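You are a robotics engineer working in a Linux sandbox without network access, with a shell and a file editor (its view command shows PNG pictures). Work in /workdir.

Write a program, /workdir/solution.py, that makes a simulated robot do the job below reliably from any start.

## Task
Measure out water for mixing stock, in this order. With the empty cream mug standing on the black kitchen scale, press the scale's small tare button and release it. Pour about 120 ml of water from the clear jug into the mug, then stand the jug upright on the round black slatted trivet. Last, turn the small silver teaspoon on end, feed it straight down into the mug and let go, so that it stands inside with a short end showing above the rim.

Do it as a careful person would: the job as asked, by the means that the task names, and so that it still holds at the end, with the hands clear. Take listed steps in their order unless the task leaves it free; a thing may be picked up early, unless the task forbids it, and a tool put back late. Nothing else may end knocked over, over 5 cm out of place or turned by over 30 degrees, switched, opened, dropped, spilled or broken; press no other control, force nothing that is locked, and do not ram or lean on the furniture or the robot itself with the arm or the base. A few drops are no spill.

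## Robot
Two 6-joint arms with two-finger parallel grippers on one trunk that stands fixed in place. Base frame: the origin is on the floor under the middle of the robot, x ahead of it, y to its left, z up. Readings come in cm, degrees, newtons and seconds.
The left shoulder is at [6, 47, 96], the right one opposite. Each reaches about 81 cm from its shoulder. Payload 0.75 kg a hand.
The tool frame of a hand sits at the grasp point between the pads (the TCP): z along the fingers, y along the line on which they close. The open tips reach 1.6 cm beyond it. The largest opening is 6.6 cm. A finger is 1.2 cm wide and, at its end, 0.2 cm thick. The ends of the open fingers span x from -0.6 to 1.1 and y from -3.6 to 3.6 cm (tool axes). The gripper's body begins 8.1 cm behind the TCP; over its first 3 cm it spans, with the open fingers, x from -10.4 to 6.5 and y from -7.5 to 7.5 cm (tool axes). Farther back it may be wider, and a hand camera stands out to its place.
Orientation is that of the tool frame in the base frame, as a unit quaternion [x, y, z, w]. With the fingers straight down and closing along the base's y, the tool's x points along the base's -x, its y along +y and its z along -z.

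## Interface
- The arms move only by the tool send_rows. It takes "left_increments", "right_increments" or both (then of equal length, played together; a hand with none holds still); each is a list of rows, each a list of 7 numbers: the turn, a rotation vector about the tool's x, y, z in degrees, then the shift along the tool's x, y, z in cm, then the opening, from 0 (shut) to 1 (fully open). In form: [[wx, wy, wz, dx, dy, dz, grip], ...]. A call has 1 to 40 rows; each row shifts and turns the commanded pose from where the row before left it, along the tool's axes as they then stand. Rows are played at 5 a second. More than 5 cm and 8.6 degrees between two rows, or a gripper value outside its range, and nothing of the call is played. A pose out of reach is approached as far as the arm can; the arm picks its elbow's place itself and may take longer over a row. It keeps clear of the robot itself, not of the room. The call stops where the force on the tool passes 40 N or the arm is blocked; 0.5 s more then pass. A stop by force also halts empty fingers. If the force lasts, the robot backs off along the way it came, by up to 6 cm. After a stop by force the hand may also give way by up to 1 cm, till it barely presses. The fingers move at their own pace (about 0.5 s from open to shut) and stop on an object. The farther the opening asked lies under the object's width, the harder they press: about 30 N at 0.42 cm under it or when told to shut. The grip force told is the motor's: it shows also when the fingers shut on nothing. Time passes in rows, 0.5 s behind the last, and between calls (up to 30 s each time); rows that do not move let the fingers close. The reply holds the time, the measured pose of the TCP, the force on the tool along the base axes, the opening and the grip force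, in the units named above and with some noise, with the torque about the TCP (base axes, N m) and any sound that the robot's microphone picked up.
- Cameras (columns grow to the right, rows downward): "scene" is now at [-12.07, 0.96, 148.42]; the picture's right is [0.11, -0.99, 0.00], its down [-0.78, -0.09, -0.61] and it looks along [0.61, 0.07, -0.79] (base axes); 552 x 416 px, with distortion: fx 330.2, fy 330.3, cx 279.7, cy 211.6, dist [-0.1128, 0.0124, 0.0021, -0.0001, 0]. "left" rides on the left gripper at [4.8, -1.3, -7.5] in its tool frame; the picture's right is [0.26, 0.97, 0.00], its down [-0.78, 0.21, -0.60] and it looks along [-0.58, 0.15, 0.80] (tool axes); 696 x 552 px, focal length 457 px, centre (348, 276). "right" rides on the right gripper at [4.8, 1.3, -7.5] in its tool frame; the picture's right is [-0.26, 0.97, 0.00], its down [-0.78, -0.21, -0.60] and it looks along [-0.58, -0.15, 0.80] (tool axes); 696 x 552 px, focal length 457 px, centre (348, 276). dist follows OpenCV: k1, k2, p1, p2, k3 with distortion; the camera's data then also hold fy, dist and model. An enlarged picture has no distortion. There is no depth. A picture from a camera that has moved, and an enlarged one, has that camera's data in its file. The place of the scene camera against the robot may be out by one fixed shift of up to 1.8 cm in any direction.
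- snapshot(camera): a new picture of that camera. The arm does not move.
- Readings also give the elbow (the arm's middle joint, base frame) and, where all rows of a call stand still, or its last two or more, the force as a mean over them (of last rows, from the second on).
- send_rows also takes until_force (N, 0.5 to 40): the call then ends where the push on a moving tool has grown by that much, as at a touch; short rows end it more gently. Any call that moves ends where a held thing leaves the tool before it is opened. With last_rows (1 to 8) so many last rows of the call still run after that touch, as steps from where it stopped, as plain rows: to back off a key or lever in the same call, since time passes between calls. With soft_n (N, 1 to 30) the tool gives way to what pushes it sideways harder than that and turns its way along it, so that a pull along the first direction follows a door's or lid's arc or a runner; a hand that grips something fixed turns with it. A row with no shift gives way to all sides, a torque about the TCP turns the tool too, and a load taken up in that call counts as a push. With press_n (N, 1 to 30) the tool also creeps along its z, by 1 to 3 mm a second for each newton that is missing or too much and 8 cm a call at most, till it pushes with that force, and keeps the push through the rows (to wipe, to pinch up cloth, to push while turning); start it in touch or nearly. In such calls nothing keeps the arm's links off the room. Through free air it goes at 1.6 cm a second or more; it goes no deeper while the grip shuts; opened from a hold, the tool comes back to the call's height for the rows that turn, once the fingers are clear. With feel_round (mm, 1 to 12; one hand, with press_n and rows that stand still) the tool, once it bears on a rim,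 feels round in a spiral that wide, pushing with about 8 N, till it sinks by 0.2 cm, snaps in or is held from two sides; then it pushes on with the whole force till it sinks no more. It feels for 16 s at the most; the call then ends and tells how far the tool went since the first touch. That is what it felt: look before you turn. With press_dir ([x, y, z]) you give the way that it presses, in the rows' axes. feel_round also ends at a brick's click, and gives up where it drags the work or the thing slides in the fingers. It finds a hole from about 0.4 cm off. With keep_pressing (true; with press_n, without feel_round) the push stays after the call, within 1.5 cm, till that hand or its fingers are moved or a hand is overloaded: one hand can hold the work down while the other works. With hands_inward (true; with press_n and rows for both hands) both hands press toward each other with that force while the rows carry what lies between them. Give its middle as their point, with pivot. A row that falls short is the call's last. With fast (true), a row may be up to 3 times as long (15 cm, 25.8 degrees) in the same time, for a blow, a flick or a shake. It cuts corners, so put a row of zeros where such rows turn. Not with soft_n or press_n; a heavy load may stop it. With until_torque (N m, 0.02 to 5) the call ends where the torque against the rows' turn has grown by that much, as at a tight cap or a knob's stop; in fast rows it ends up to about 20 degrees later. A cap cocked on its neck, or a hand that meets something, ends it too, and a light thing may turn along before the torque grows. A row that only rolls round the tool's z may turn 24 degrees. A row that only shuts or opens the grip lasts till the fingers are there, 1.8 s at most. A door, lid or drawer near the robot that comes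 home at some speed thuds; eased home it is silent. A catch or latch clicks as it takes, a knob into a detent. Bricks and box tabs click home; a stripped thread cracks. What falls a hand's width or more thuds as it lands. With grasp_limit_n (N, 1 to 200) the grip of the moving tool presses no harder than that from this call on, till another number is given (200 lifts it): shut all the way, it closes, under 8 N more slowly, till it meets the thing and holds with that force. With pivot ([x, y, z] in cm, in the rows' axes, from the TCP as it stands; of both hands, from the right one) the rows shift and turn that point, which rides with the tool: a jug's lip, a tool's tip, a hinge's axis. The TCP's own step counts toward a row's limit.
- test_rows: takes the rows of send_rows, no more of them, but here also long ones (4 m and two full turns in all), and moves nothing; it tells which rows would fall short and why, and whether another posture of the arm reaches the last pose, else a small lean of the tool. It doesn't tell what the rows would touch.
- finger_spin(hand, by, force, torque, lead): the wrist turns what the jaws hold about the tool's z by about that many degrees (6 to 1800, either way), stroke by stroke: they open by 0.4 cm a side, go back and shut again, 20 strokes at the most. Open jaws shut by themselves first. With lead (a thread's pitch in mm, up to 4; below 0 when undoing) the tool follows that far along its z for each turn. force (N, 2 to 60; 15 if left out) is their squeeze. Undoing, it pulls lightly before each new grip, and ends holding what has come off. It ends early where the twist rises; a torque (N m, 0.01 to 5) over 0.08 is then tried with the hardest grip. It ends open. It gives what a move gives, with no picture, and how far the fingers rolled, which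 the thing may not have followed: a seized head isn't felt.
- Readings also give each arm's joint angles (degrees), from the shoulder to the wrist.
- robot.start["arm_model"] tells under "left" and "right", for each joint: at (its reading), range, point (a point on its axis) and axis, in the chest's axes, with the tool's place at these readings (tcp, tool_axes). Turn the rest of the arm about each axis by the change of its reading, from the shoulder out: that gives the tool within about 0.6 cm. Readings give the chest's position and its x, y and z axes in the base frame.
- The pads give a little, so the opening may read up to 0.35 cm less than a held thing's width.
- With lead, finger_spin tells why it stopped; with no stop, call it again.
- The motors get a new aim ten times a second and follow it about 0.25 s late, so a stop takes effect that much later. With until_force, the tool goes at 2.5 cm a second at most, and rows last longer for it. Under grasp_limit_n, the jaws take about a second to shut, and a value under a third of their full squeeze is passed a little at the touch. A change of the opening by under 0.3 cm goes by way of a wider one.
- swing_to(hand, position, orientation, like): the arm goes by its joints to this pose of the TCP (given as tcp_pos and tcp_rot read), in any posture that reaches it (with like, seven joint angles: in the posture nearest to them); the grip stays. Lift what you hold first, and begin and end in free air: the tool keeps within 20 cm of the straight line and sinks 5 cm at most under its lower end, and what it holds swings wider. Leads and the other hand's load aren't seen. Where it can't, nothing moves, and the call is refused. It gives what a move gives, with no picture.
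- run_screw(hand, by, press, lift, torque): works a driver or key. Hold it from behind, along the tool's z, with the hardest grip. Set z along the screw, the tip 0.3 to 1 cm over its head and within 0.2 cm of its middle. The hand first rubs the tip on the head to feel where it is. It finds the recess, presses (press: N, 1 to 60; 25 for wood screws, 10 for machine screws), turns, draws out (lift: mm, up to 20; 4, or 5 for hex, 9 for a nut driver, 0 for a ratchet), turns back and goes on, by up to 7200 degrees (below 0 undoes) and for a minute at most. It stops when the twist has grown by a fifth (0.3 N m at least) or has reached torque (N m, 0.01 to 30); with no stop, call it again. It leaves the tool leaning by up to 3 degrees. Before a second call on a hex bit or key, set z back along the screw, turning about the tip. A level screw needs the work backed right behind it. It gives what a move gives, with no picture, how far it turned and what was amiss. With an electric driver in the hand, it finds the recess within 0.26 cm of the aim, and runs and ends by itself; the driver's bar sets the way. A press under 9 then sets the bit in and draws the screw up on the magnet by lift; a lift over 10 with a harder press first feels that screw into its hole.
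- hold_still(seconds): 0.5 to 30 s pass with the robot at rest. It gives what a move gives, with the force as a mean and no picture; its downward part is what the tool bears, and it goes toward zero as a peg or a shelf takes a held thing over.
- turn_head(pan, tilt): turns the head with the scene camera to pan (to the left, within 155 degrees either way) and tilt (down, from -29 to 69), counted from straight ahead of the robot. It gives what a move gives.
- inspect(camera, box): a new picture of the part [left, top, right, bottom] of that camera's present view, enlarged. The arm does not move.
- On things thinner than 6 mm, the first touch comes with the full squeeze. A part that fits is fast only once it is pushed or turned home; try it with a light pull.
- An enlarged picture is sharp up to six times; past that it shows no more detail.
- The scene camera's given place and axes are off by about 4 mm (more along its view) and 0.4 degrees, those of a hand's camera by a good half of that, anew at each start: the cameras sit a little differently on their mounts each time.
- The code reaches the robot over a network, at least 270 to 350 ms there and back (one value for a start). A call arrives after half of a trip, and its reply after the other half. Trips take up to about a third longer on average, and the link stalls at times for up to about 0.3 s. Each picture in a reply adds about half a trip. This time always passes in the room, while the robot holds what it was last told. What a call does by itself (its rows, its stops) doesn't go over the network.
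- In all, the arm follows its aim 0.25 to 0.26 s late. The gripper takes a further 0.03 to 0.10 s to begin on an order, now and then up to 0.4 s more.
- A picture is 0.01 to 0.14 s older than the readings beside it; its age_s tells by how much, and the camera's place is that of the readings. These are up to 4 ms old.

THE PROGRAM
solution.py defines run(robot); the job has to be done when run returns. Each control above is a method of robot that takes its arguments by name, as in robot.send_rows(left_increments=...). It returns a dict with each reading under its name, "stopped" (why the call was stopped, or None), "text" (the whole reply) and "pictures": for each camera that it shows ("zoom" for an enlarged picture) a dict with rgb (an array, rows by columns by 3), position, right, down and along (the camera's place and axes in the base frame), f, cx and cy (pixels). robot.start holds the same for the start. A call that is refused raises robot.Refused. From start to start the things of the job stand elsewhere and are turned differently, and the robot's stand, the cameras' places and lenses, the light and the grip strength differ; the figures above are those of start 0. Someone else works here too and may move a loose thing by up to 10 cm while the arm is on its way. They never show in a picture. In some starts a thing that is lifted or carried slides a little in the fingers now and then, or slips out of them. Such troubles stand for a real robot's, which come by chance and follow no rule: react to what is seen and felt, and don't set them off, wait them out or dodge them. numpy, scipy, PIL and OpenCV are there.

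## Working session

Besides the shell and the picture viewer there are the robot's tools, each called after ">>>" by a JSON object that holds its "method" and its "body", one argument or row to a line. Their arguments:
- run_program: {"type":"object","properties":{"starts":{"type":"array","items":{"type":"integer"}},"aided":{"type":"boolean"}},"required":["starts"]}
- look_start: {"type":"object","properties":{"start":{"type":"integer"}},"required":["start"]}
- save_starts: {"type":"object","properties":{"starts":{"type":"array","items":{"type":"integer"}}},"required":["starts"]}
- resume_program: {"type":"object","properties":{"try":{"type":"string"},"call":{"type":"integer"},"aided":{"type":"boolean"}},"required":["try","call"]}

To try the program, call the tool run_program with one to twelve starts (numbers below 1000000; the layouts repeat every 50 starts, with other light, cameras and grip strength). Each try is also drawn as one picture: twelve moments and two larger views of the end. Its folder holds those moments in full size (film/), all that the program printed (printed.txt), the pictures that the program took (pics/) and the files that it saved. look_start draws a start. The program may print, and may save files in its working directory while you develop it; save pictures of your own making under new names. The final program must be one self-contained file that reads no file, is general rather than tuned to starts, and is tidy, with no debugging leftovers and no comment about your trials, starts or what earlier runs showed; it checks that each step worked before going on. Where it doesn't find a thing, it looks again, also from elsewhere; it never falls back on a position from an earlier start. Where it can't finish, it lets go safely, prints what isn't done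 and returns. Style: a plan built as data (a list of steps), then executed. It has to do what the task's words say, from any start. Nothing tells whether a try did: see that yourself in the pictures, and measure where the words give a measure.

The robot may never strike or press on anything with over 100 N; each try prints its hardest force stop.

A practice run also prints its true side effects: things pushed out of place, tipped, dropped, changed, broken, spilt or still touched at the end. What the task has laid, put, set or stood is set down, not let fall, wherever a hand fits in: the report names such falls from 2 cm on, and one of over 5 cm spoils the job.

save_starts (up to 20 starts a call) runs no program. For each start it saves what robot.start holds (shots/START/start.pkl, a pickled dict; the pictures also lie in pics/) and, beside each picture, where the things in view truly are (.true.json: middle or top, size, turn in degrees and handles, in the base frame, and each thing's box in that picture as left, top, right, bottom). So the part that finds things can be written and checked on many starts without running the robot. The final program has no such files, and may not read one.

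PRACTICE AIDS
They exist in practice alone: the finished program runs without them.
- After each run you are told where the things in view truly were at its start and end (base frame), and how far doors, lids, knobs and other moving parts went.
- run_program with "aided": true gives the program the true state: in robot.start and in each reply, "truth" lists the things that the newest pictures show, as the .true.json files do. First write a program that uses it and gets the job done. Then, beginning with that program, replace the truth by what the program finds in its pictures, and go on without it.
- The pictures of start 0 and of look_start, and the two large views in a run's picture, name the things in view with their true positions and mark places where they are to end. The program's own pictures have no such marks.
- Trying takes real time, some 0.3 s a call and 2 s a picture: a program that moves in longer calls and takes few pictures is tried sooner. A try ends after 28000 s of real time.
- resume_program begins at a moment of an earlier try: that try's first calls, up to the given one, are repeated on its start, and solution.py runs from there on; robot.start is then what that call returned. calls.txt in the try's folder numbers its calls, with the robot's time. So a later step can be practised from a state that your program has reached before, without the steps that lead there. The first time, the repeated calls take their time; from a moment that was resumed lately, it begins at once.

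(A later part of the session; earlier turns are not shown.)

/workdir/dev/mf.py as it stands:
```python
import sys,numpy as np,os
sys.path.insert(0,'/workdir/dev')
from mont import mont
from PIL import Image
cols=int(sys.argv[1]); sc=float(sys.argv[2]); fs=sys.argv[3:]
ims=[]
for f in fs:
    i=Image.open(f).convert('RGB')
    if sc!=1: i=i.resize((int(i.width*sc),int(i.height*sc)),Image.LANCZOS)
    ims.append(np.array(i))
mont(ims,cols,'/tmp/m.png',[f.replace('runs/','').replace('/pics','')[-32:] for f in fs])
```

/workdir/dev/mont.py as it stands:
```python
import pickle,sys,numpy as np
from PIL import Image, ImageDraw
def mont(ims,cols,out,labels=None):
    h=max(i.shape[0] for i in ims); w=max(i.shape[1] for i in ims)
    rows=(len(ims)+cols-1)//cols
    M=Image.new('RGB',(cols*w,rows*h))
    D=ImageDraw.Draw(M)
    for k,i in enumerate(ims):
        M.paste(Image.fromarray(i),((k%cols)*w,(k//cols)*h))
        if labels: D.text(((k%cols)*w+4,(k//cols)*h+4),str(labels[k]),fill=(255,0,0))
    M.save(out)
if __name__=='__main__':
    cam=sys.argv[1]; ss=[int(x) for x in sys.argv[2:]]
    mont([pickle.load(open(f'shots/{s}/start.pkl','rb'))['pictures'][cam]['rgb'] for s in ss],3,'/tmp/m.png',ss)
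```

```bash
cd /workdir; sed -e "s/'size': \[17.3, 12.0, 14.5\], //" runs/007_start9/printed.txt | grep -E "^(JUG|  |STOP|\[)" | cut -c1-170 | head -36;  cd runs/007_start9/pics; ls *zoom.png | tr '\n' ' '; ls *right.png
```

```text
  go left 2.5 [ 30.33  39.99 116.74] err [ 0.33 -0.01 -0.26] [-0.11  0.8   0.  ] F [12.5, -4.3, 11.2] [0.1, 0.06, 0.08] w 6.6 0.0 q [15.8, -16.1, 0.0, 86.2, 0.4, 110.7, 1
[ 74.56 -34.96 146.   -76.59  66.41 104.96]
  go right 7.2 [ 28.94 -30.89  97.03] err [-0.01 -0.01  0.64] [ 1.39 -0.59  0.62] F [-1.1, 0.1, 7.1] [-0.01, -0.03, -0.21] w 6.6 0.0 q [74.3, -19.5, 0.0, 158.4, -91.5, 62
  go right 8.3 [ 28.95 -30.98  96.14] err [ 0.   -0.1  -0.25] [-0.33 -0.12  0.27] F [3.5, -4.7, 4.7] [0.04, 0.26, 0.36] w 6.6 0.0 q [74.4, -17.0, 0.0, 158.5, -91.5, 62.9,
  go right 11.2 [ 32.41 -30.85  94.85] err [-0.29 -0.16 -0.18] [-0.64  0.03 -0.09] F [-6.7, -7.8, 2.7] [-0.08, -0.22, -0.3] w 4.01 0.1 q [63.3, -10.7, 0.0, 156.6, -103.1,
  go right 12.2 [ 32.77 -30.74  94.94] err [ 0.07 -0.05 -0.09] [-0.22 -0.06 -0.08] F [-8.7, -6.7, 2.9] [-0.06, -0.28, -0.35] w 4.01 0.2 q [62.3, -10.5, 0.0, 156.1, -103.9
  go right 15.0 [ 37.31 -30.36  93.53] err [-0.08  0.08  0.21] [ 0.63  0.31 -0.31] F [-9.8, -7.0, 4.1] [0.04, -0.26, -0.23] w 3.98 0.1 q [51.2, -2.3, 0.0, 151.5, -117.0, 
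  go right 16.0 [ 37.46 -30.31  93.34] err [0.07 0.13 0.02] [0.21 0.21 0.09] F [-7.8, -6.3, 6.1] [0.18, 0.02, 0.07] w 3.98 0.0 q [50.8, -1.7, 0.0, 151.4, -118.2, 51.8, 15
JUG in {'centre': [36.0, -22.1, 92.2], 'yaw': -80.0, 'tilt': 0, 'foot_top_z': [85.0, 99.5], 'handles': [[37.4, -30.0, 93.0]]}
  grip 0.92 30.0 None
JUG gripped {'centre': [36.2, -22.4, 92.2], 'yaw': -81.0, 'tilt': 0, 'foot_top_z': [85.0, 99.5], 'handles': [[37.5, -30.3, 93.0]]}
  go right 22.6 [ 37.22 -30.65  94.68] err [-0.17 -0.21 -1.64] [-2.82  1.62  0.37] F [-0.3, 0.6, -17.6] [-0.25, -0.09, 0.12] w 0.92 30.1 q [50.9, -6.3, 0.0, 150.7, -112.1
JUG lift3 {'centre': [36.4, -22.9, 92.8], 'yaw': -85.0, 'tilt': 5, 'foot_top_z': [84.8, 100.8], 'handles': [[37.1, -30.8, 94.2]]}
  go right 26.3 [ 37.33 -30.67 100.04] err [-0.06 -0.23 -0.28] [-0.83  0.18 -0.22] F [0.0, 5.1, -18.1] [-0.63, -0.33, -0.27] w 0.95 30.0 q [50.8, -16.6, 0.0, 147.0, -101.
JUG lift7 {'centre': [37.2, -22.8, 97.9], 'yaw': -89.0, 'tilt': 8, 'foot_top_z': [89.2, 106.6], 'handles': [[37.2, -30.7, 99.6]]}
JUG wait {'centre': [37.2, -22.7, 98.2], 'yaw': -89.0, 'tilt': 8, 'foot_top_z': [89.5, 106.8], 'handles': [[37.3, -30.6, 99.8]]}
JUG  {'centre': [37.2, -22.7, 98.2], 'yaw': -89.0, 'tilt': 8, 'foot_top_z': [89.5, 106.9], 'handles': [[37.3, -30.6, 99.8]]}
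  inhand [9.79 0.03 8.16] [-0.08  7.52  1.89]
  go right 36.9 [ 44.54 -12.11 100.7 ] err [ 0.25 -0.48  1.74] [ 0.37 -1.56 -0.56] F [-8.3, -12.0, -2.9] [-0.57, -0.24, -0.4] w 0.95 30.1 q [56.4, 11.5, 0.0, 113.6, -103.
JUG  {'centre': [43.2, -4.1, 99.8], 'yaw': -81.0, 'tilt': 6, 'foot_top_z': [91.7, 107.8], 'handles': [[44.5, -12.0, 100.3]]}
  inhand [9.63 0.07 8.99] [1.37 1.6  2.51]
  go right 43.2 [ 43.93  -9.32 107.36] err [-0.01  0.06 -0.08] [1.12 0.87 0.41] F [-6.5, -17.3, -7.4] [-0.15, -0.01, 0.47] w 0.95 30.0 q [63.5, 15.7, 0.0, 94.2, -81.9, 60
JUG  {'centre': [43.0, -4.3, 100.8], 'yaw': -79.0, 'tilt': 45, 'foot_top_z': [89.2, 112.5], 'handles': [[43.9, -9.4, 107.0]]}
  inhand [ 9.9  -0.04  8.28] [0.58 5.87 2.46]
  go right 45.7 [ 43.81  -9.05 107.57] err [0.04 0.03 0.06] [ 0.02  0.04 -0.14] F [-7.5, -18.0, -7.4] [-0.08, 0.02, 0.41] w 0.95 30.0 q [64.2, 17.0, 0.0, 92.3, -81.4, 62.
JUG 48.0 {'centre': [43.0, -4.3, 100.8], 'yaw': -80.0, 'tilt': 48, 'foot_top_z': [89.1, 112.4], 'handles': [[43.8, -9.1, 107.2]]}
  go right 48.9 [ 43.72  -8.78 107.86] err [-0.01  0.07 -0.06] [ 0.24  0.05 -0.2 ] F [-6.0, -17.1, -6.8] [-0.04, 0.07, 0.36] w 0.95 29.8 q [64.6, 17.5, 0.0, 91.0, -81.1, 
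JUG 49.5 {'centre': [43.0, -4.2, 101.0], 'yaw': -80.0, 'tilt': 49, 'foot_top_z': [89.3, 112.6], 'handles': [[43.7, -8.9, 107.5]]}
  go right 52.2 [ 43.71  -8.62 108.31] err [ 0.03 -0.   -0.02] [-0.02 -0.02 -0.17] F [-6.4, -17.2, -6.7] [-0.02, 0.03, 0.43] w 0.95 29.4 q [64.8, 17.8, 0.0, 89.9, -81.0, 
JUG 51.0 {'centre': [43.0, -4.2, 101.3], 'yaw': -80.0, 'tilt': 51, 'foot_top_z': [89.6, 112.9], 'handles': [[43.7, -8.7, 108.0]]}
  go right 55.3 [ 43.58  -8.39 108.6 ] err [-0.06 -0.02 -0.14] [-0.19  0.16  0.37] F [-6.5, -16.5, -7.8] [0.01, 0.17, 0.37] w 0.95 30.1 q [65.1, 17.9, 0.0, 89.4, -80.9, 6
JUG 52.5 {'centre': [42.8, -4.2, 101.5], 'yaw': -79.0, 'tilt': 53, 'foot_top_z': [89.9, 113.1], 'handles': [[43.6, -8.5, 108.3]]}
  go right 58.4 [ 43.62  -8.12 109.28] err [ 0.02 -0.01  0.14] [-0.1   0.   -0.05] F [-6.8, -17.6, -8.1] [-0.14, -0.12, 0.46] w 0.95 30.1 q [65.4, 18.4, 0.0, 87.5, -80.7,
JUG 54.0 {'centre': [42.9, -4.1, 102.0], 'yaw': -80.0, 'tilt': 54, 'foot_top_z': [90.4, 113.6], 'handles': [[43.6, -8.2, 108.9]]}
  go right 61.5 [ 43.53  -7.81 109.52] err [-0.02  0.04 -0.01] [ 0.2   0.05 -0.05] F [-6.9, -18.2, -7.9] [-0.1, 0.03, 0.47] w 0.95 29.7 q [65.7, 19.0, 0.0, 86.3, -80.7, 6
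JUG 55.5 {'centre': [42.9, -3.9, 102.2], 'yaw': -80.0, 'tilt': 55, 'foot_top_z': [90.6, 113.8], 'handles': [[43.5, -7.9, 109.2]]}
008_zoom.png 012_zoom.png 018_zoom.png 022_zoom.png 027_zoom.png 037_zoom.png 039_zoom.png 041_zoom.png 042_zoom.png 044_zoom.png 046_zoom.png 047_zoom.png 049_zoom.png 051_zoom.png 052_zoom.png 054_zoom.png 056_zoom.png 057_zoom.png 059_zoom.png 061_zoom.png 062_zoom.png 064_zoom.png 066_zoom.png 067_zoom.png 069_zoom.png 071_zoom.png 072_zoom.png 074_zoom.png 076_zoom.png 077_zoom.png 079_zoom.png 081_zoom.png 082_zoom.png 084_zoom.png 086_zoom.png 087_zoom.png 089_zoom.png 091_zoom.png 092_zoom.png 094_zoom.png 096_zoom.png 097_zoom.png 099_zoom.png 101_zoom.png 102_zoom.png 104_zoom.png 106_zoom.png 107_zoom.png 111_zoom.png 000_right.png
006_right.png
011_right.png
016_right.png
021_right.png
```

```bash
cd /workdir/runs/007_start9/pics; python3 /workdir/dev/mf.py 4 0.85 006_right.png 011_right.png 016_right.png 021_right.png 012_zoom.png 018_zoom.png 022_zoom.png 027_zoom.png 037_zoom.png 081_zoom.png 091_zoom.png 101_zoom.png; cp /tmp/m.png /tmp/m1.png;  python3 /workdir/dev/mf.py 6 0.4 0{39,42,44,47,49,52,54,57,59,62,64,67,69,72,74,77,79,82,84,87,89,92,94,97,99}_zoom.png 10{2,4,7}_zoom.png 111_zoom.png
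```

```text
(no output)
```

View /tmp/m1.png

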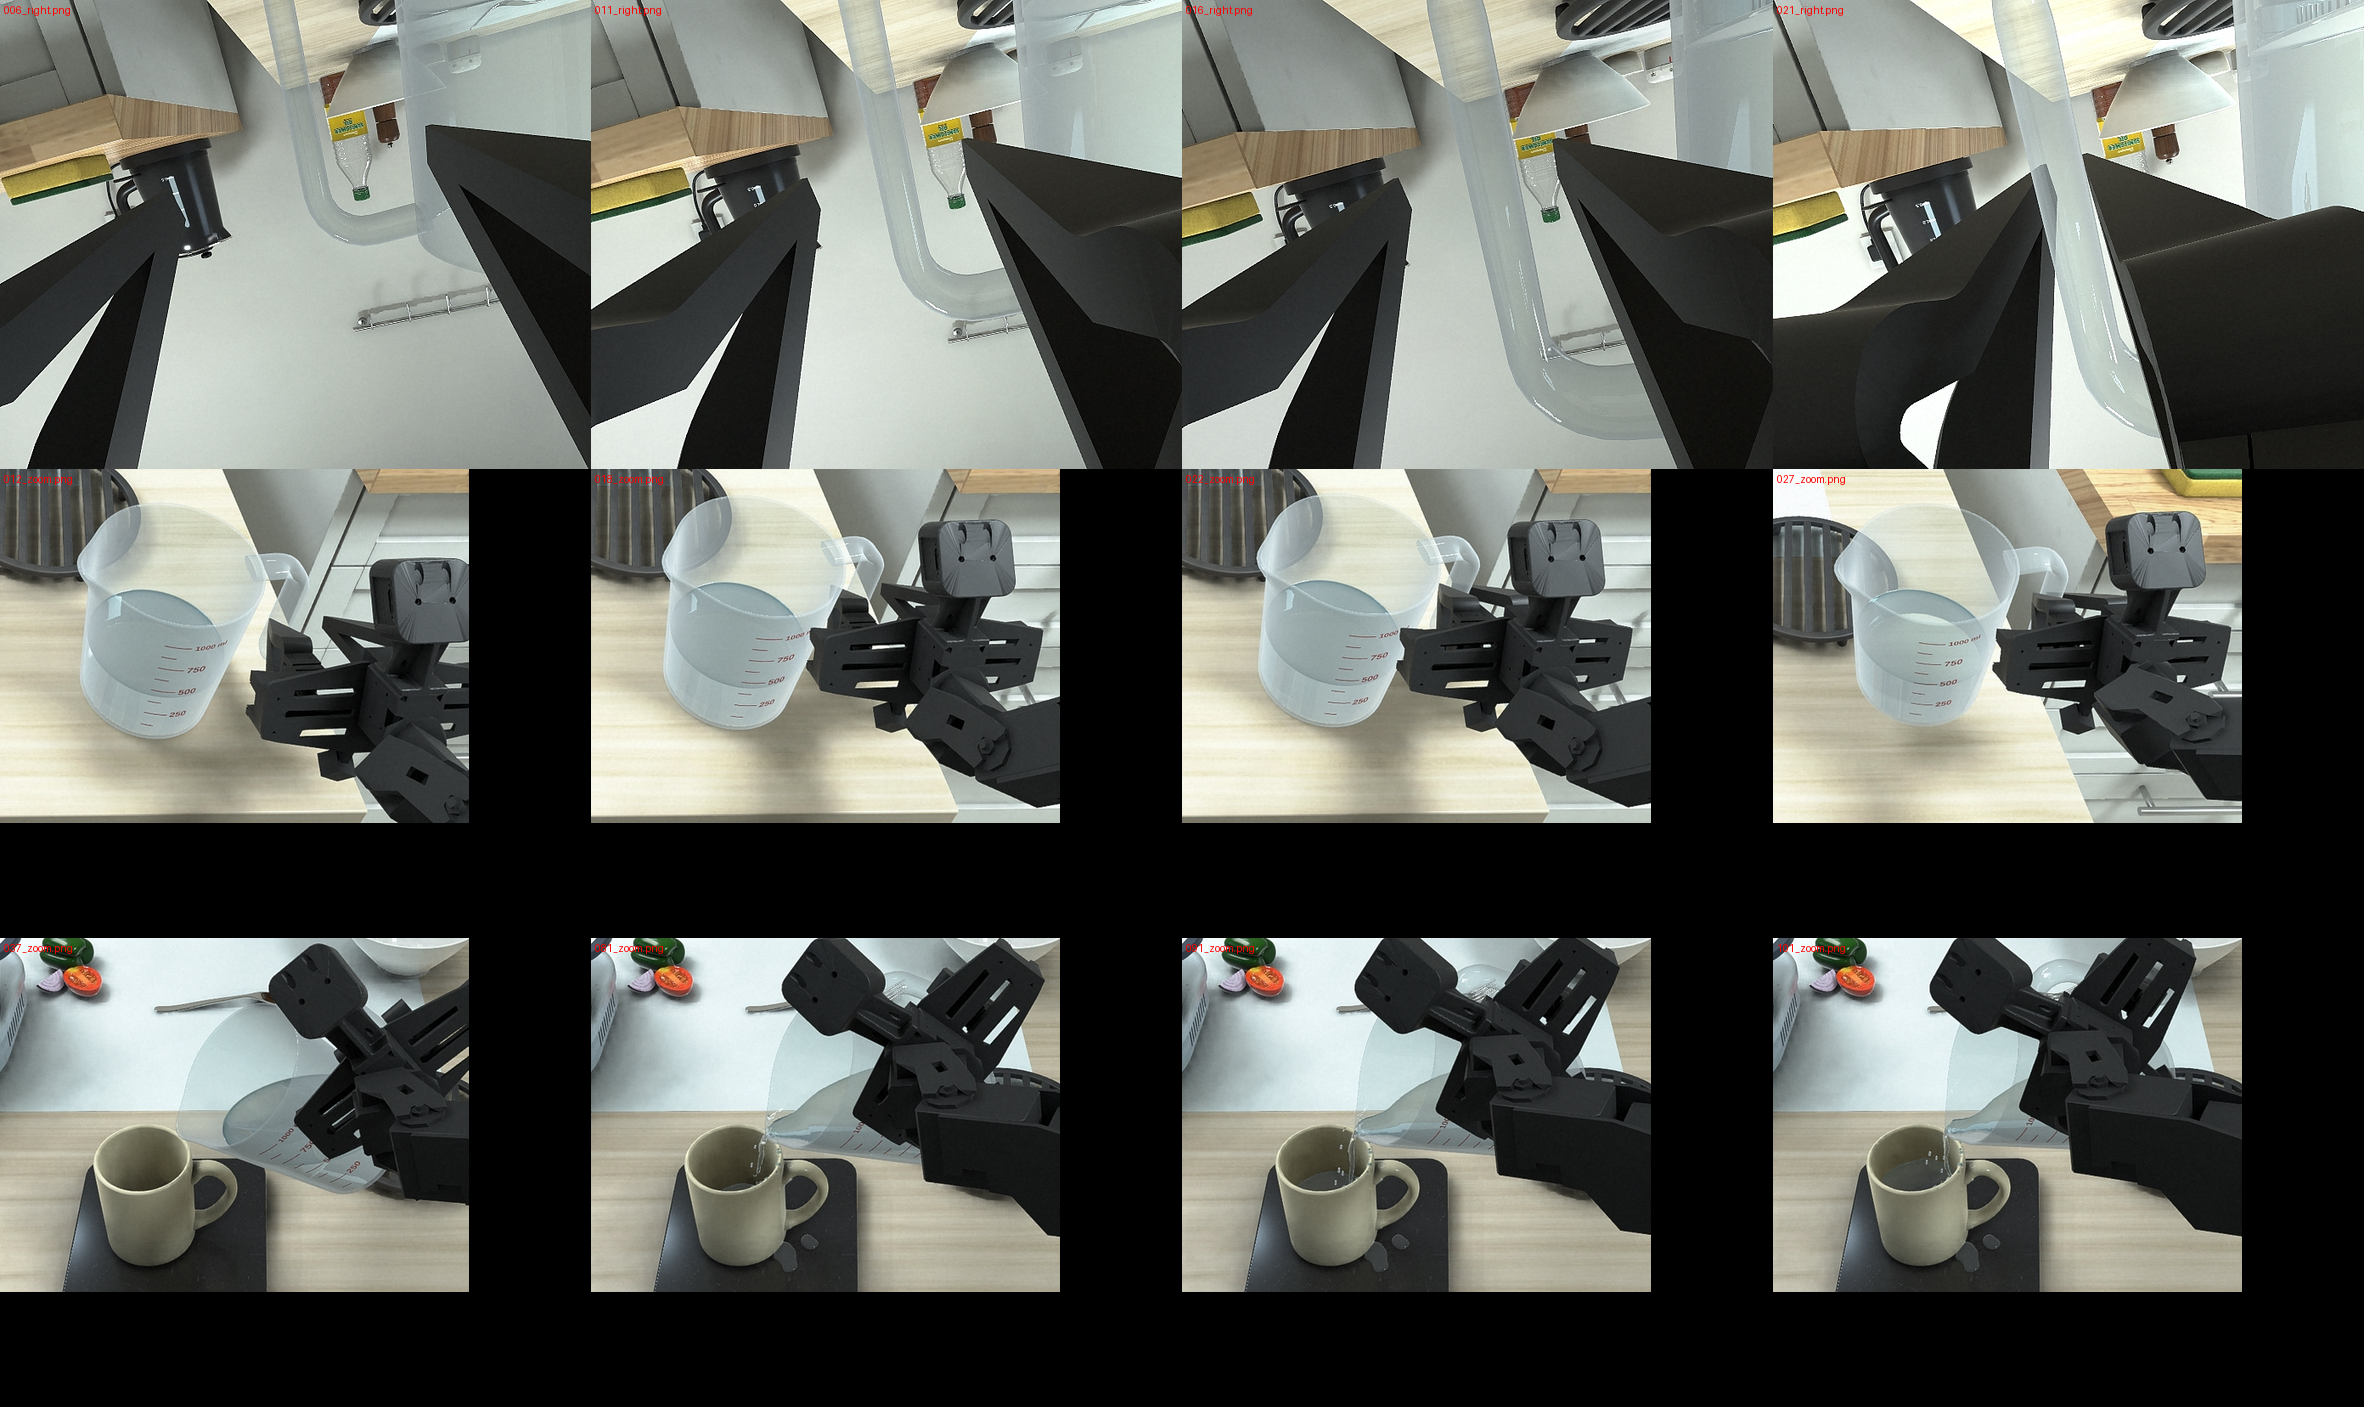

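View /tmp/m.png

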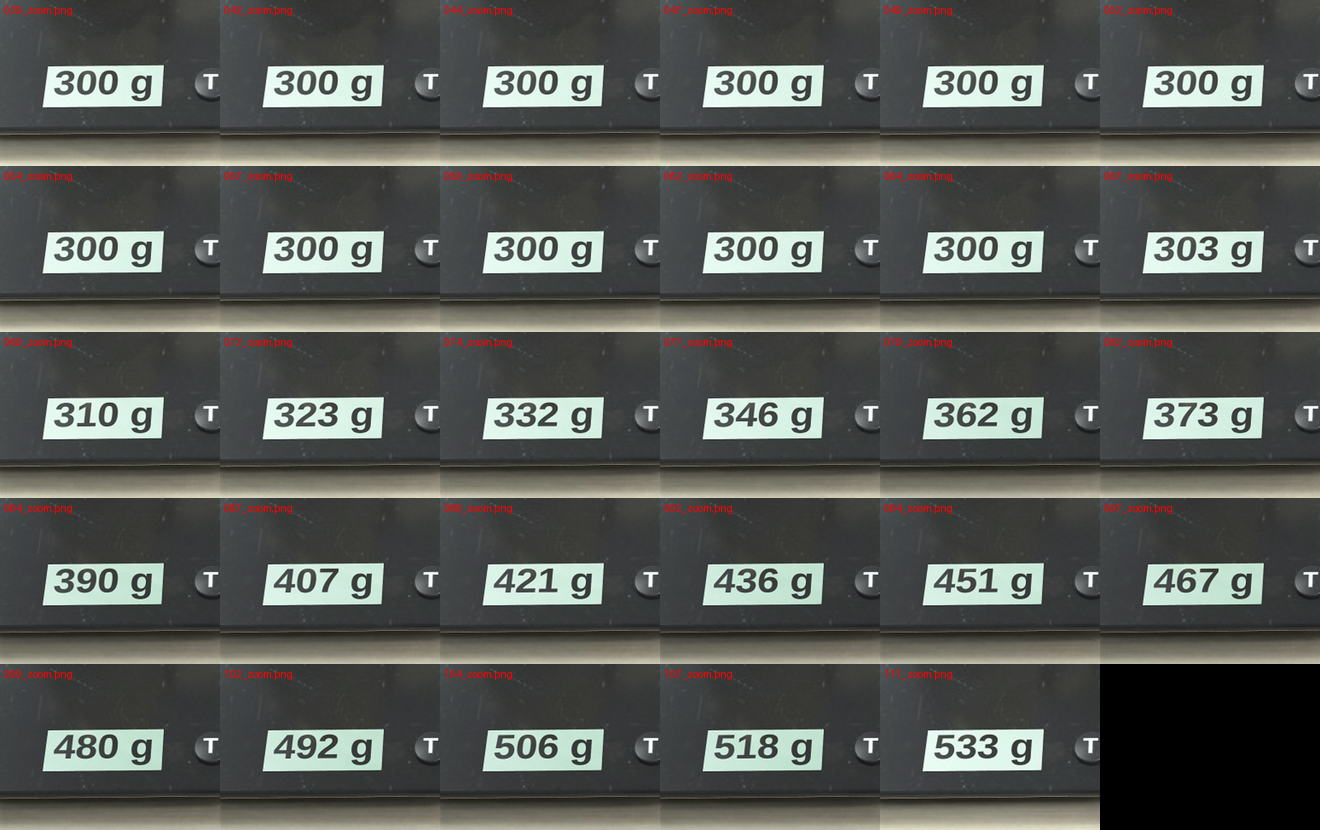

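```bash
mkdir -p /workdir/src; cd /workdir; cat > src/10_geom.py <<'E'
# ---------------------------------------------------------------- frames


def shift(x=0.0, y=0.0, z=0.0):
    frame = np.eye(4)
    frame[:3, 3] = x, y, z
    return frame


def turn(vector):
    """The frame turned by a rotation vector given in degrees."""
    frame = np.eye(4)
    frame[:3, :3] = cv2.Rodrigues(np.radians(np.asarray(vector, float)))[0]
    return frame


def turn_x(angle):
    return turn([angle, 0, 0])


def turn_y(angle):
    return turn([0, angle, 0])


def turn_z(angle):
    return turn([0, 0, angle])


def place(frame):
    return frame[:3, 3]


def carry(frame, points):
    return np.asarray(points, float) @ frame[:3, :3].T + place(frame)


def inverse(frame):
    return np.linalg.inv(frame)


def turn_between(first, second):
    """The rotation vector, in the first frame's axes, that leads to the second."""
    return Rotation.from_matrix(first[:3, :3].T @ second[:3, :3]).as_rotvec(degrees=True)


def distance(first, second):
    return float(np.linalg.norm(place(first) - place(second)))


def heading(frame):
    return float(np.degrees(np.arctan2(frame[1, 0], frame[0, 0])))


def lean(frame):
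    return float(np.degrees(np.arccos(np.clip(frame[2, 2], -1, 1))))


def wrap(angle):
    return (angle + 180.0) % 360.0 - 180.0


def unit(vectors):
    return vectors / (np.linalg.norm(vectors, axis=-1, keepdims=True) + 1e-9)


def between(first, second, step, swing):
    """Frames on the straight way to the second, at most step cm and swing degrees apart."""
    vector = turn_between(first, second)
    count = int(np.ceil(max(distance(first, second) / step, np.linalg.norm(vector) / swing, 1)))
    way = place(second) - place(first)
    return [shift(*(way * k / count)) @ first @ turn(vector * k / count) for k in range(1, count + 1)]

E
cat > src/40_arm.py <<'E'
# ---------------------------------------------------------------- arms

SHOULDERS = {"left": np.array([6.0, 47.0, 96.0]), "right": np.array([6.0, -47.0, 96.0])}
JOINT_SIGNS = {"left": np.array([-1, 1, 1, -1, 1, -1]), "right": np.ones(6)}
JOINT_LOW = np.array([-175.0, -104.0, 2.0, -175.0, 0.0, -175.0])
JOINT_HIGH = np.array([175.0, 70.0, 178.0, 175.0, 126.0, 175.0])
UPPER_ARM, FOREARM, HAND, ELBOW_OFFSET = 30.59, 30.0, 20.0, 11.25
FULL_OPENING = 6.6
FINGERTIP = 1.6
FINGERS_DOWN = turn_y(180)


def arm_frames(side, joints):
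    """The frames of elbow and tool at these joint angles."""
    base, shoulder, elbow, roll, pitch, spin = joints
    upper = shift(*SHOULDERS[side]) @ turn_z(base) @ turn_y(shoulder + ELBOW_OFFSET) @ shift(z=UPPER_ARM)
    lower = upper @ turn_y(elbow - ELBOW_OFFSET)
    return lower, lower @ shift(z=FOREARM) @ turn_z(roll) @ turn_y(pitch) @ turn_z(spin) @ shift(z=HAND)


def joints_for(side, tool, near=None):
    """Joint angles for a tool frame, counted on from those near; the elbow is stretched if it is too far."""
    wrist = carry(tool, [0, 0, -HAND]) - SHOULDERS[side]
    span = np.clip(np.linalg.norm(wrist), 1.0, UPPER_ARM + FOREARM)
    base = np.degrees(np.arctan2(wrist[1], wrist[0]))
    slope = np.degrees(np.arctan2(np.hypot(wrist[0], wrist[1]), wrist[2]))
    upper = slope - np.degrees(np.arccos(min(1, (UPPER_ARM**2 + span**2 - FOREARM**2) / (2 * UPPER_ARM * span))))
    lower = slope + np.degrees(np.arccos(min(1, (FOREARM**2 + span**2 - UPPER_ARM**2) / (2 * FOREARM * span))))
    rest = (turn_z(base) @ turn_y(lower)).T[:3, :3] @ tool[:3, :3]
    wrist_angles = np.degrees([np.arctan2(rest[1, 2], rest[0, 2]), np.arccos(np.clip(rest[2, 2], -1, 1)),
                               np.arctan2(rest[2, 1], -rest[2, 0])])
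    joints = np.array([base, upper - ELBOW_OFFSET, lower - upper + ELBOW_OFFSET, *wrist_angles])
    return joints if near is None else near + wrap(joints - near)


def joint_room(side, way, joints=None):
    """The least room, in degrees, to a joint's limit, a straight wrist or a stretched elbow on a way."""
    room = np.inf
    for tool in way:
        joints = joints_for(side, tool, joints)
        room = min(room, (joints - JOINT_LOW).min(), (JOINT_HIGH - joints).min(),
                   joints[4] - 8, (joints[2] - ELBOW_OFFSET - 8) / 2)
    return float(room)


def hand_points(opening):
    """Points on the outside of the gripper, in tool axes."""
    half = opening / 2
    finger = [(-0.6, half, 1.6), (0.6, half, 1.6), (-1.9, half + 1.6, -2.5), (1.7, half + 1.6, -2.5),
              (-3.0, half + 2.7, -5.5), (2.8, half + 2.7, -5.5)]
    body = [(x, y, z) for x in (-2.5, 2.5) for y in (2.5, 5.0, 7.5) for z in (-8.1, -11.0)]
    body += [(6.5, 2.0, -7.5), (4.5, 2.0, -6.5), (-6.5, 2.2, -9.0), (-10.4, 2.2, -9.5), (-10.4, 2.2, -13.0)]
    body += [(x, 3.0, z) for x in (-3.5, 3.5) for z in (-15.0, -19.0, -23.0)]
    points = np.array(finger + body)
    return np.vstack([points, points * [1, -1, 1]])


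def clearance(points, obstacles):
    """The least distance from points to upright cylinders, each (middle, radius, top)."""
    least = np.inf
    for middle, radius, top in obstacles:
        beside = np.linalg.norm(points[:, :2] - middle[:2], axis=1) - radius
        above = points[:, 2] - top
        outside = np.hypot(np.maximum(beside, 0), np.maximum(above, 0))
        least = min(least, (outside + np.minimum(np.maximum(beside, above), 0)).min())
    return float(least)


class Arm:
    """One arm. Moves are counted from the measured pose, so the arm's lag never makes it overshoot."""

    def __init__(self, cell, side):
        self.cell, self.side = cell, side
        self.opening = self.width

    def reading(self, name):
        return self.cell.readings[f"{self.side}_{name}"]

    @property
    def tool(self):
        frame = shift(*self.reading("tcp_pos"))
        frame[:3, :3] = Rotation.from_quat(self.reading("tcp_rot")).as_matrix()
        return frame

    @property
    def joints(self):
        return np.delete(self.reading("joint angles"), 2) * JOINT_SIGNS[self.side]

    @property
    def width(self):
        return self.reading("width")

    def play(self, way, **options):
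        """Sends one row for each frame of the way; tells why the robot stopped, or None."""
        rows, last = [], self.tool
        grip = float(np.clip(self.opening / FULL_OPENING, 0, 1))
        for frame in way:
            rows.append([*map(float, turn_between(last, frame)), *map(float, place(inverse(last) @ frame)), grip])
            last = frame
        for first in range(0, len(rows), 40):
            rows_now = {f"{self.side}_increments": rows[first:first + 40]}
            stopped = self.cell.call("send_rows", **rows_now, **options)["stopped"]
            if stopped:
                return stopped
        return None

    def route(self, goals, step, swing):
        way = [self.tool]
        for goal in goals:
            way += between(way[-1], goal, step, swing)
        return way[1:]

    def move(self, *goals, step=2.5, swing=6.0):
        """Goes straight through the goals in free air."""
        stopped = self.play(self.route(goals, step, swing))
        if stopped:
            raise Trouble(f"the {self.side} arm was stopped: {stopped}")

    def settle(self, goal, within=0.2, tries=3, step=1.0, swing=3.0):
        """Goes to the goal and makes up for what the soft joints fall short by."""
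        for _ in range(tries):
            if distance(self.tool, goal) < within and np.linalg.norm(turn_between(self.tool, goal)) < 4 * within:
                return
            self.move(goal, step=step, swing=swing)

    def travel(self, goal, step=3.0, swing=7.0):
        """Goes to the goal joint by joint, which unwinds the wrist; both ends must be high."""
        start, end = self.joints, joints_for(self.side, goal)
        count = int(np.abs(end - start).max() / swing) + 1
        way = [arm_frames(self.side, start + (end - start) * k / count)[1] for k in range(1, count + 1)]
        self.move(*way, step=step, swing=swing + 1)

    def rise(self, height):
        """Goes straight up to that height, or as near to it as the joints allow."""
        for lift in np.arange(height - place(self.tool)[2], 0.5, -2.0):
            goal = shift(z=lift) @ self.tool
            if joint_room(self.side, self.route([goal], 3, 6), self.joints) > 0:
                self.move(goal)
                return

    def grip(self, opening):
        self.opening = opening
        self.play([self.tool] * 3)

E
cat > dev/devlib.py <<'E'
import json, pickle, os, time
np.set_printoptions(precision=2, suppress=True, linewidth=170)
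E
cat > dev/collect.py <<'E'
class Trouble(Exception): pass
def axes(p): return np.array([p['right'],p['down'],p['along']])
def proj(p,X):
    c=(np.asarray(X,float)-p['position'])@axes(p).T
    x,y=c[...,0]/c[...,2],c[...,1]/c[...,2]
    k1,k2,p1,p2,k3=p['dist']; r2=x*x+y*y; g=1+k1*r2+k2*r2**2+k3*r2**3
    return np.stack([p['f']*x*g+p['cx'],p['f']*y*g+p['cy']],-1)
class Cell:
    def __init__(s,robot): s.robot=robot; s.readings=robot.start; s.T={}; s.data={}; s.note(robot.start)
    def note(s,r):
        if 'left_tcp_pos' in r: s.readings=r
        for t in r.get('truth') or []:
            if 'centre' in t: s.T[t['name']]=t
        return r
    def call(s,n,**k): return s.note(getattr(s.robot,n)(**k))
    def keep(s,lab,p,tool=None): s.data[lab]=dict(pic=p,T=dict(s.T),tool=tool,readings={k:v for k,v in s.readings.items() if k not in('pictures','truth','text')}); return p
    def snap(s,c,lab,tool=None):
        p=s.keep(lab,s.call('snapshot',camera=c)['pictures'][c],tool)
        if c=='scene': s.scene=p
    def zoom(s,lab,X,rad):
        uv=proj(s.scene,X); d=rad*s.scene['f']/np.linalg.norm(np.array(X)-s.scene['position'])
        b=[max(0,uv[0]-d*1.33),max(0,uv[1]-d),min(552,uv[0]+d*1.33),min(416,uv[1]+d)]
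        s.keep(lab,s.call('inspect',camera='scene',box=[int(x) for x in b])['pictures']['zoom'])
def run(robot):
    c=Cell(robot); L=Arm(c,'left'); R=Arm(c,'right')
    L.travel(shift(28,45,117)@FINGERS_DOWN); R.travel(shift(28,-45,117)@FINGERS_DOWN)
    c.call('turn_head',pan=0,tilt=52); c.snap('scene','scene')
    c.zoom('tileL',[38,25,85],30); c.zoom('tileR',[42,-20,88],30)
    C=lambda n:np.array(c.T[n]['centre'])
    c.zoom('jug',C('water jug'),14); c.zoom('scale',C('kitchen scale')+[0,0,3],13); c.zoom('trivet',C('trivet'),12); c.zoom('spoon',C('teaspoon'),9)
    b=C('kitchen scale')+[-8.6,-5.5,1.2]
    T=shift(*b)@turn_y(-22)@FINGERS_DOWN@shift(z=-1.6)
    L.opening=0; L.travel(shift(z=22)@T); L.settle(shift(z=7)@T,step=2.5); c.snap('left','button7',L.tool); L.settle(shift(z=2.5)@T); c.snap('left','button2',L.tool)
    L.rise(110)
    sp=c.T['teaspoon']; S=shift(*sp['centre'])@turn_z(sp['yaw'])
    opts=[S@shift(-5,0,-0.7)@turn_z(f)@FINGERS_DOWN@shift(z=-1.6) for f in (0,180)]
    T=max(opts,key=lambda T:min(joint_room('left',[T]),12+(T is opts[0])))
    L.opening=6.6; L.travel(shift(z=22)@T); L.settle(shift(z=10)@T,step=2.5); c.snap('left','spoon10',L.tool); L.opening=4; L.settle(shift(z=4)@T); c.snap('left','spoon4',L.tool)
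    c.snap('scene','scene2'); L.rise(110)
    j=c.T['water jug']; J=shift(*j['centre'])@turn_z(j['yaw'])@shift(-1.65,0,-7.25)
    opts=[J@shift(8.8,0,13)@turn_z(f)@turn_y(l)@FINGERS_DOWN for f in (180,0) for l in (0,15,-15)]
    T=max(opts,key=lambda T:min(joint_room('right',[T,shift(z=6)@T]),10+(T is opts[0])))
    R.travel(shift(z=12)@T); R.settle(shift(z=6)@T); c.snap('right','pinch6',R.tool)
    if -125<j['yaw']<-55:
        T=J@shift(9.8,0,9)@turn_z(90)@turn_y(-65)@FINGERS_DOWN@shift(z=2)
        print('room',joint_room('right',[T]),joints_for('right',T))
        R.rise(112); R.travel(shift(z=14)@T@shift(z=-11)); R.settle(T@shift(z=-11),step=2.5); c.snap('right','side11',R.tool); R.settle(T@shift(z=-7)); c.snap('right','side7',R.tool)
    pickle.dump(c.data,open('data.pkl','wb'))
E
cat > src/00_head.py <<'E'
import cv2
import numpy as np
from scipy.spatial.transform import Rotation

E
cat src/00_head.py dev/devlib.py src/10_geom.py src/40_arm.py dev/collect.py > solution.py
python3 - <<'E'
exec(open('/workdir/solution.py').read())
q=np.array([10,-5,100,-70,60,100.]); T=arm_frames('right',q)[1]; print(joints_for('right',T), joint_room('right',[T]))
print(arm_frames('left',np.array([49.42, 6.42, 60.09, -0.03, 114.06, 49.39])*JOINT_SIGNS['left']))
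print(turn_z(90)@turn_y(-65)@FINGERS_DOWN, turn_y(-22)@FINGERS_DOWN)
E
```

```text
[ 10.  -5. 100. -70.  60. 100.] 40.375000000000014
(array([[  0.26,   0.76,   0.6 ,  12.04],
       [ -0.3 ,   0.65,  -0.7 ,  39.95],
       [ -0.92,   0.  ,   0.4 , 125.15],
       [  0.  ,   0.  ,   0.  ,   1.  ]]), array([[ -1.  ,   0.  ,  -0.01,  29.82],
       [  0.  ,   1.  ,   0.01,  19.21],
       [  0.01,   0.01,  -1.  , 117.11],
       [  0.  ,   0.  ,   0.  ,   1.  ]]))
[[-0.   -1.    0.    0.  ]
 [-0.42  0.    0.91  0.  ]
 [-0.91  0.   -0.42  0.  ]
 [ 0.    0.    0.    1.  ]] [[-0.93  0.    0.37  0.  ]
 [ 0.    1.    0.    0.  ]
 [-0.37  0.   -0.93  0.  ]
 [ 0.    0.    0.    1.  ]]
```

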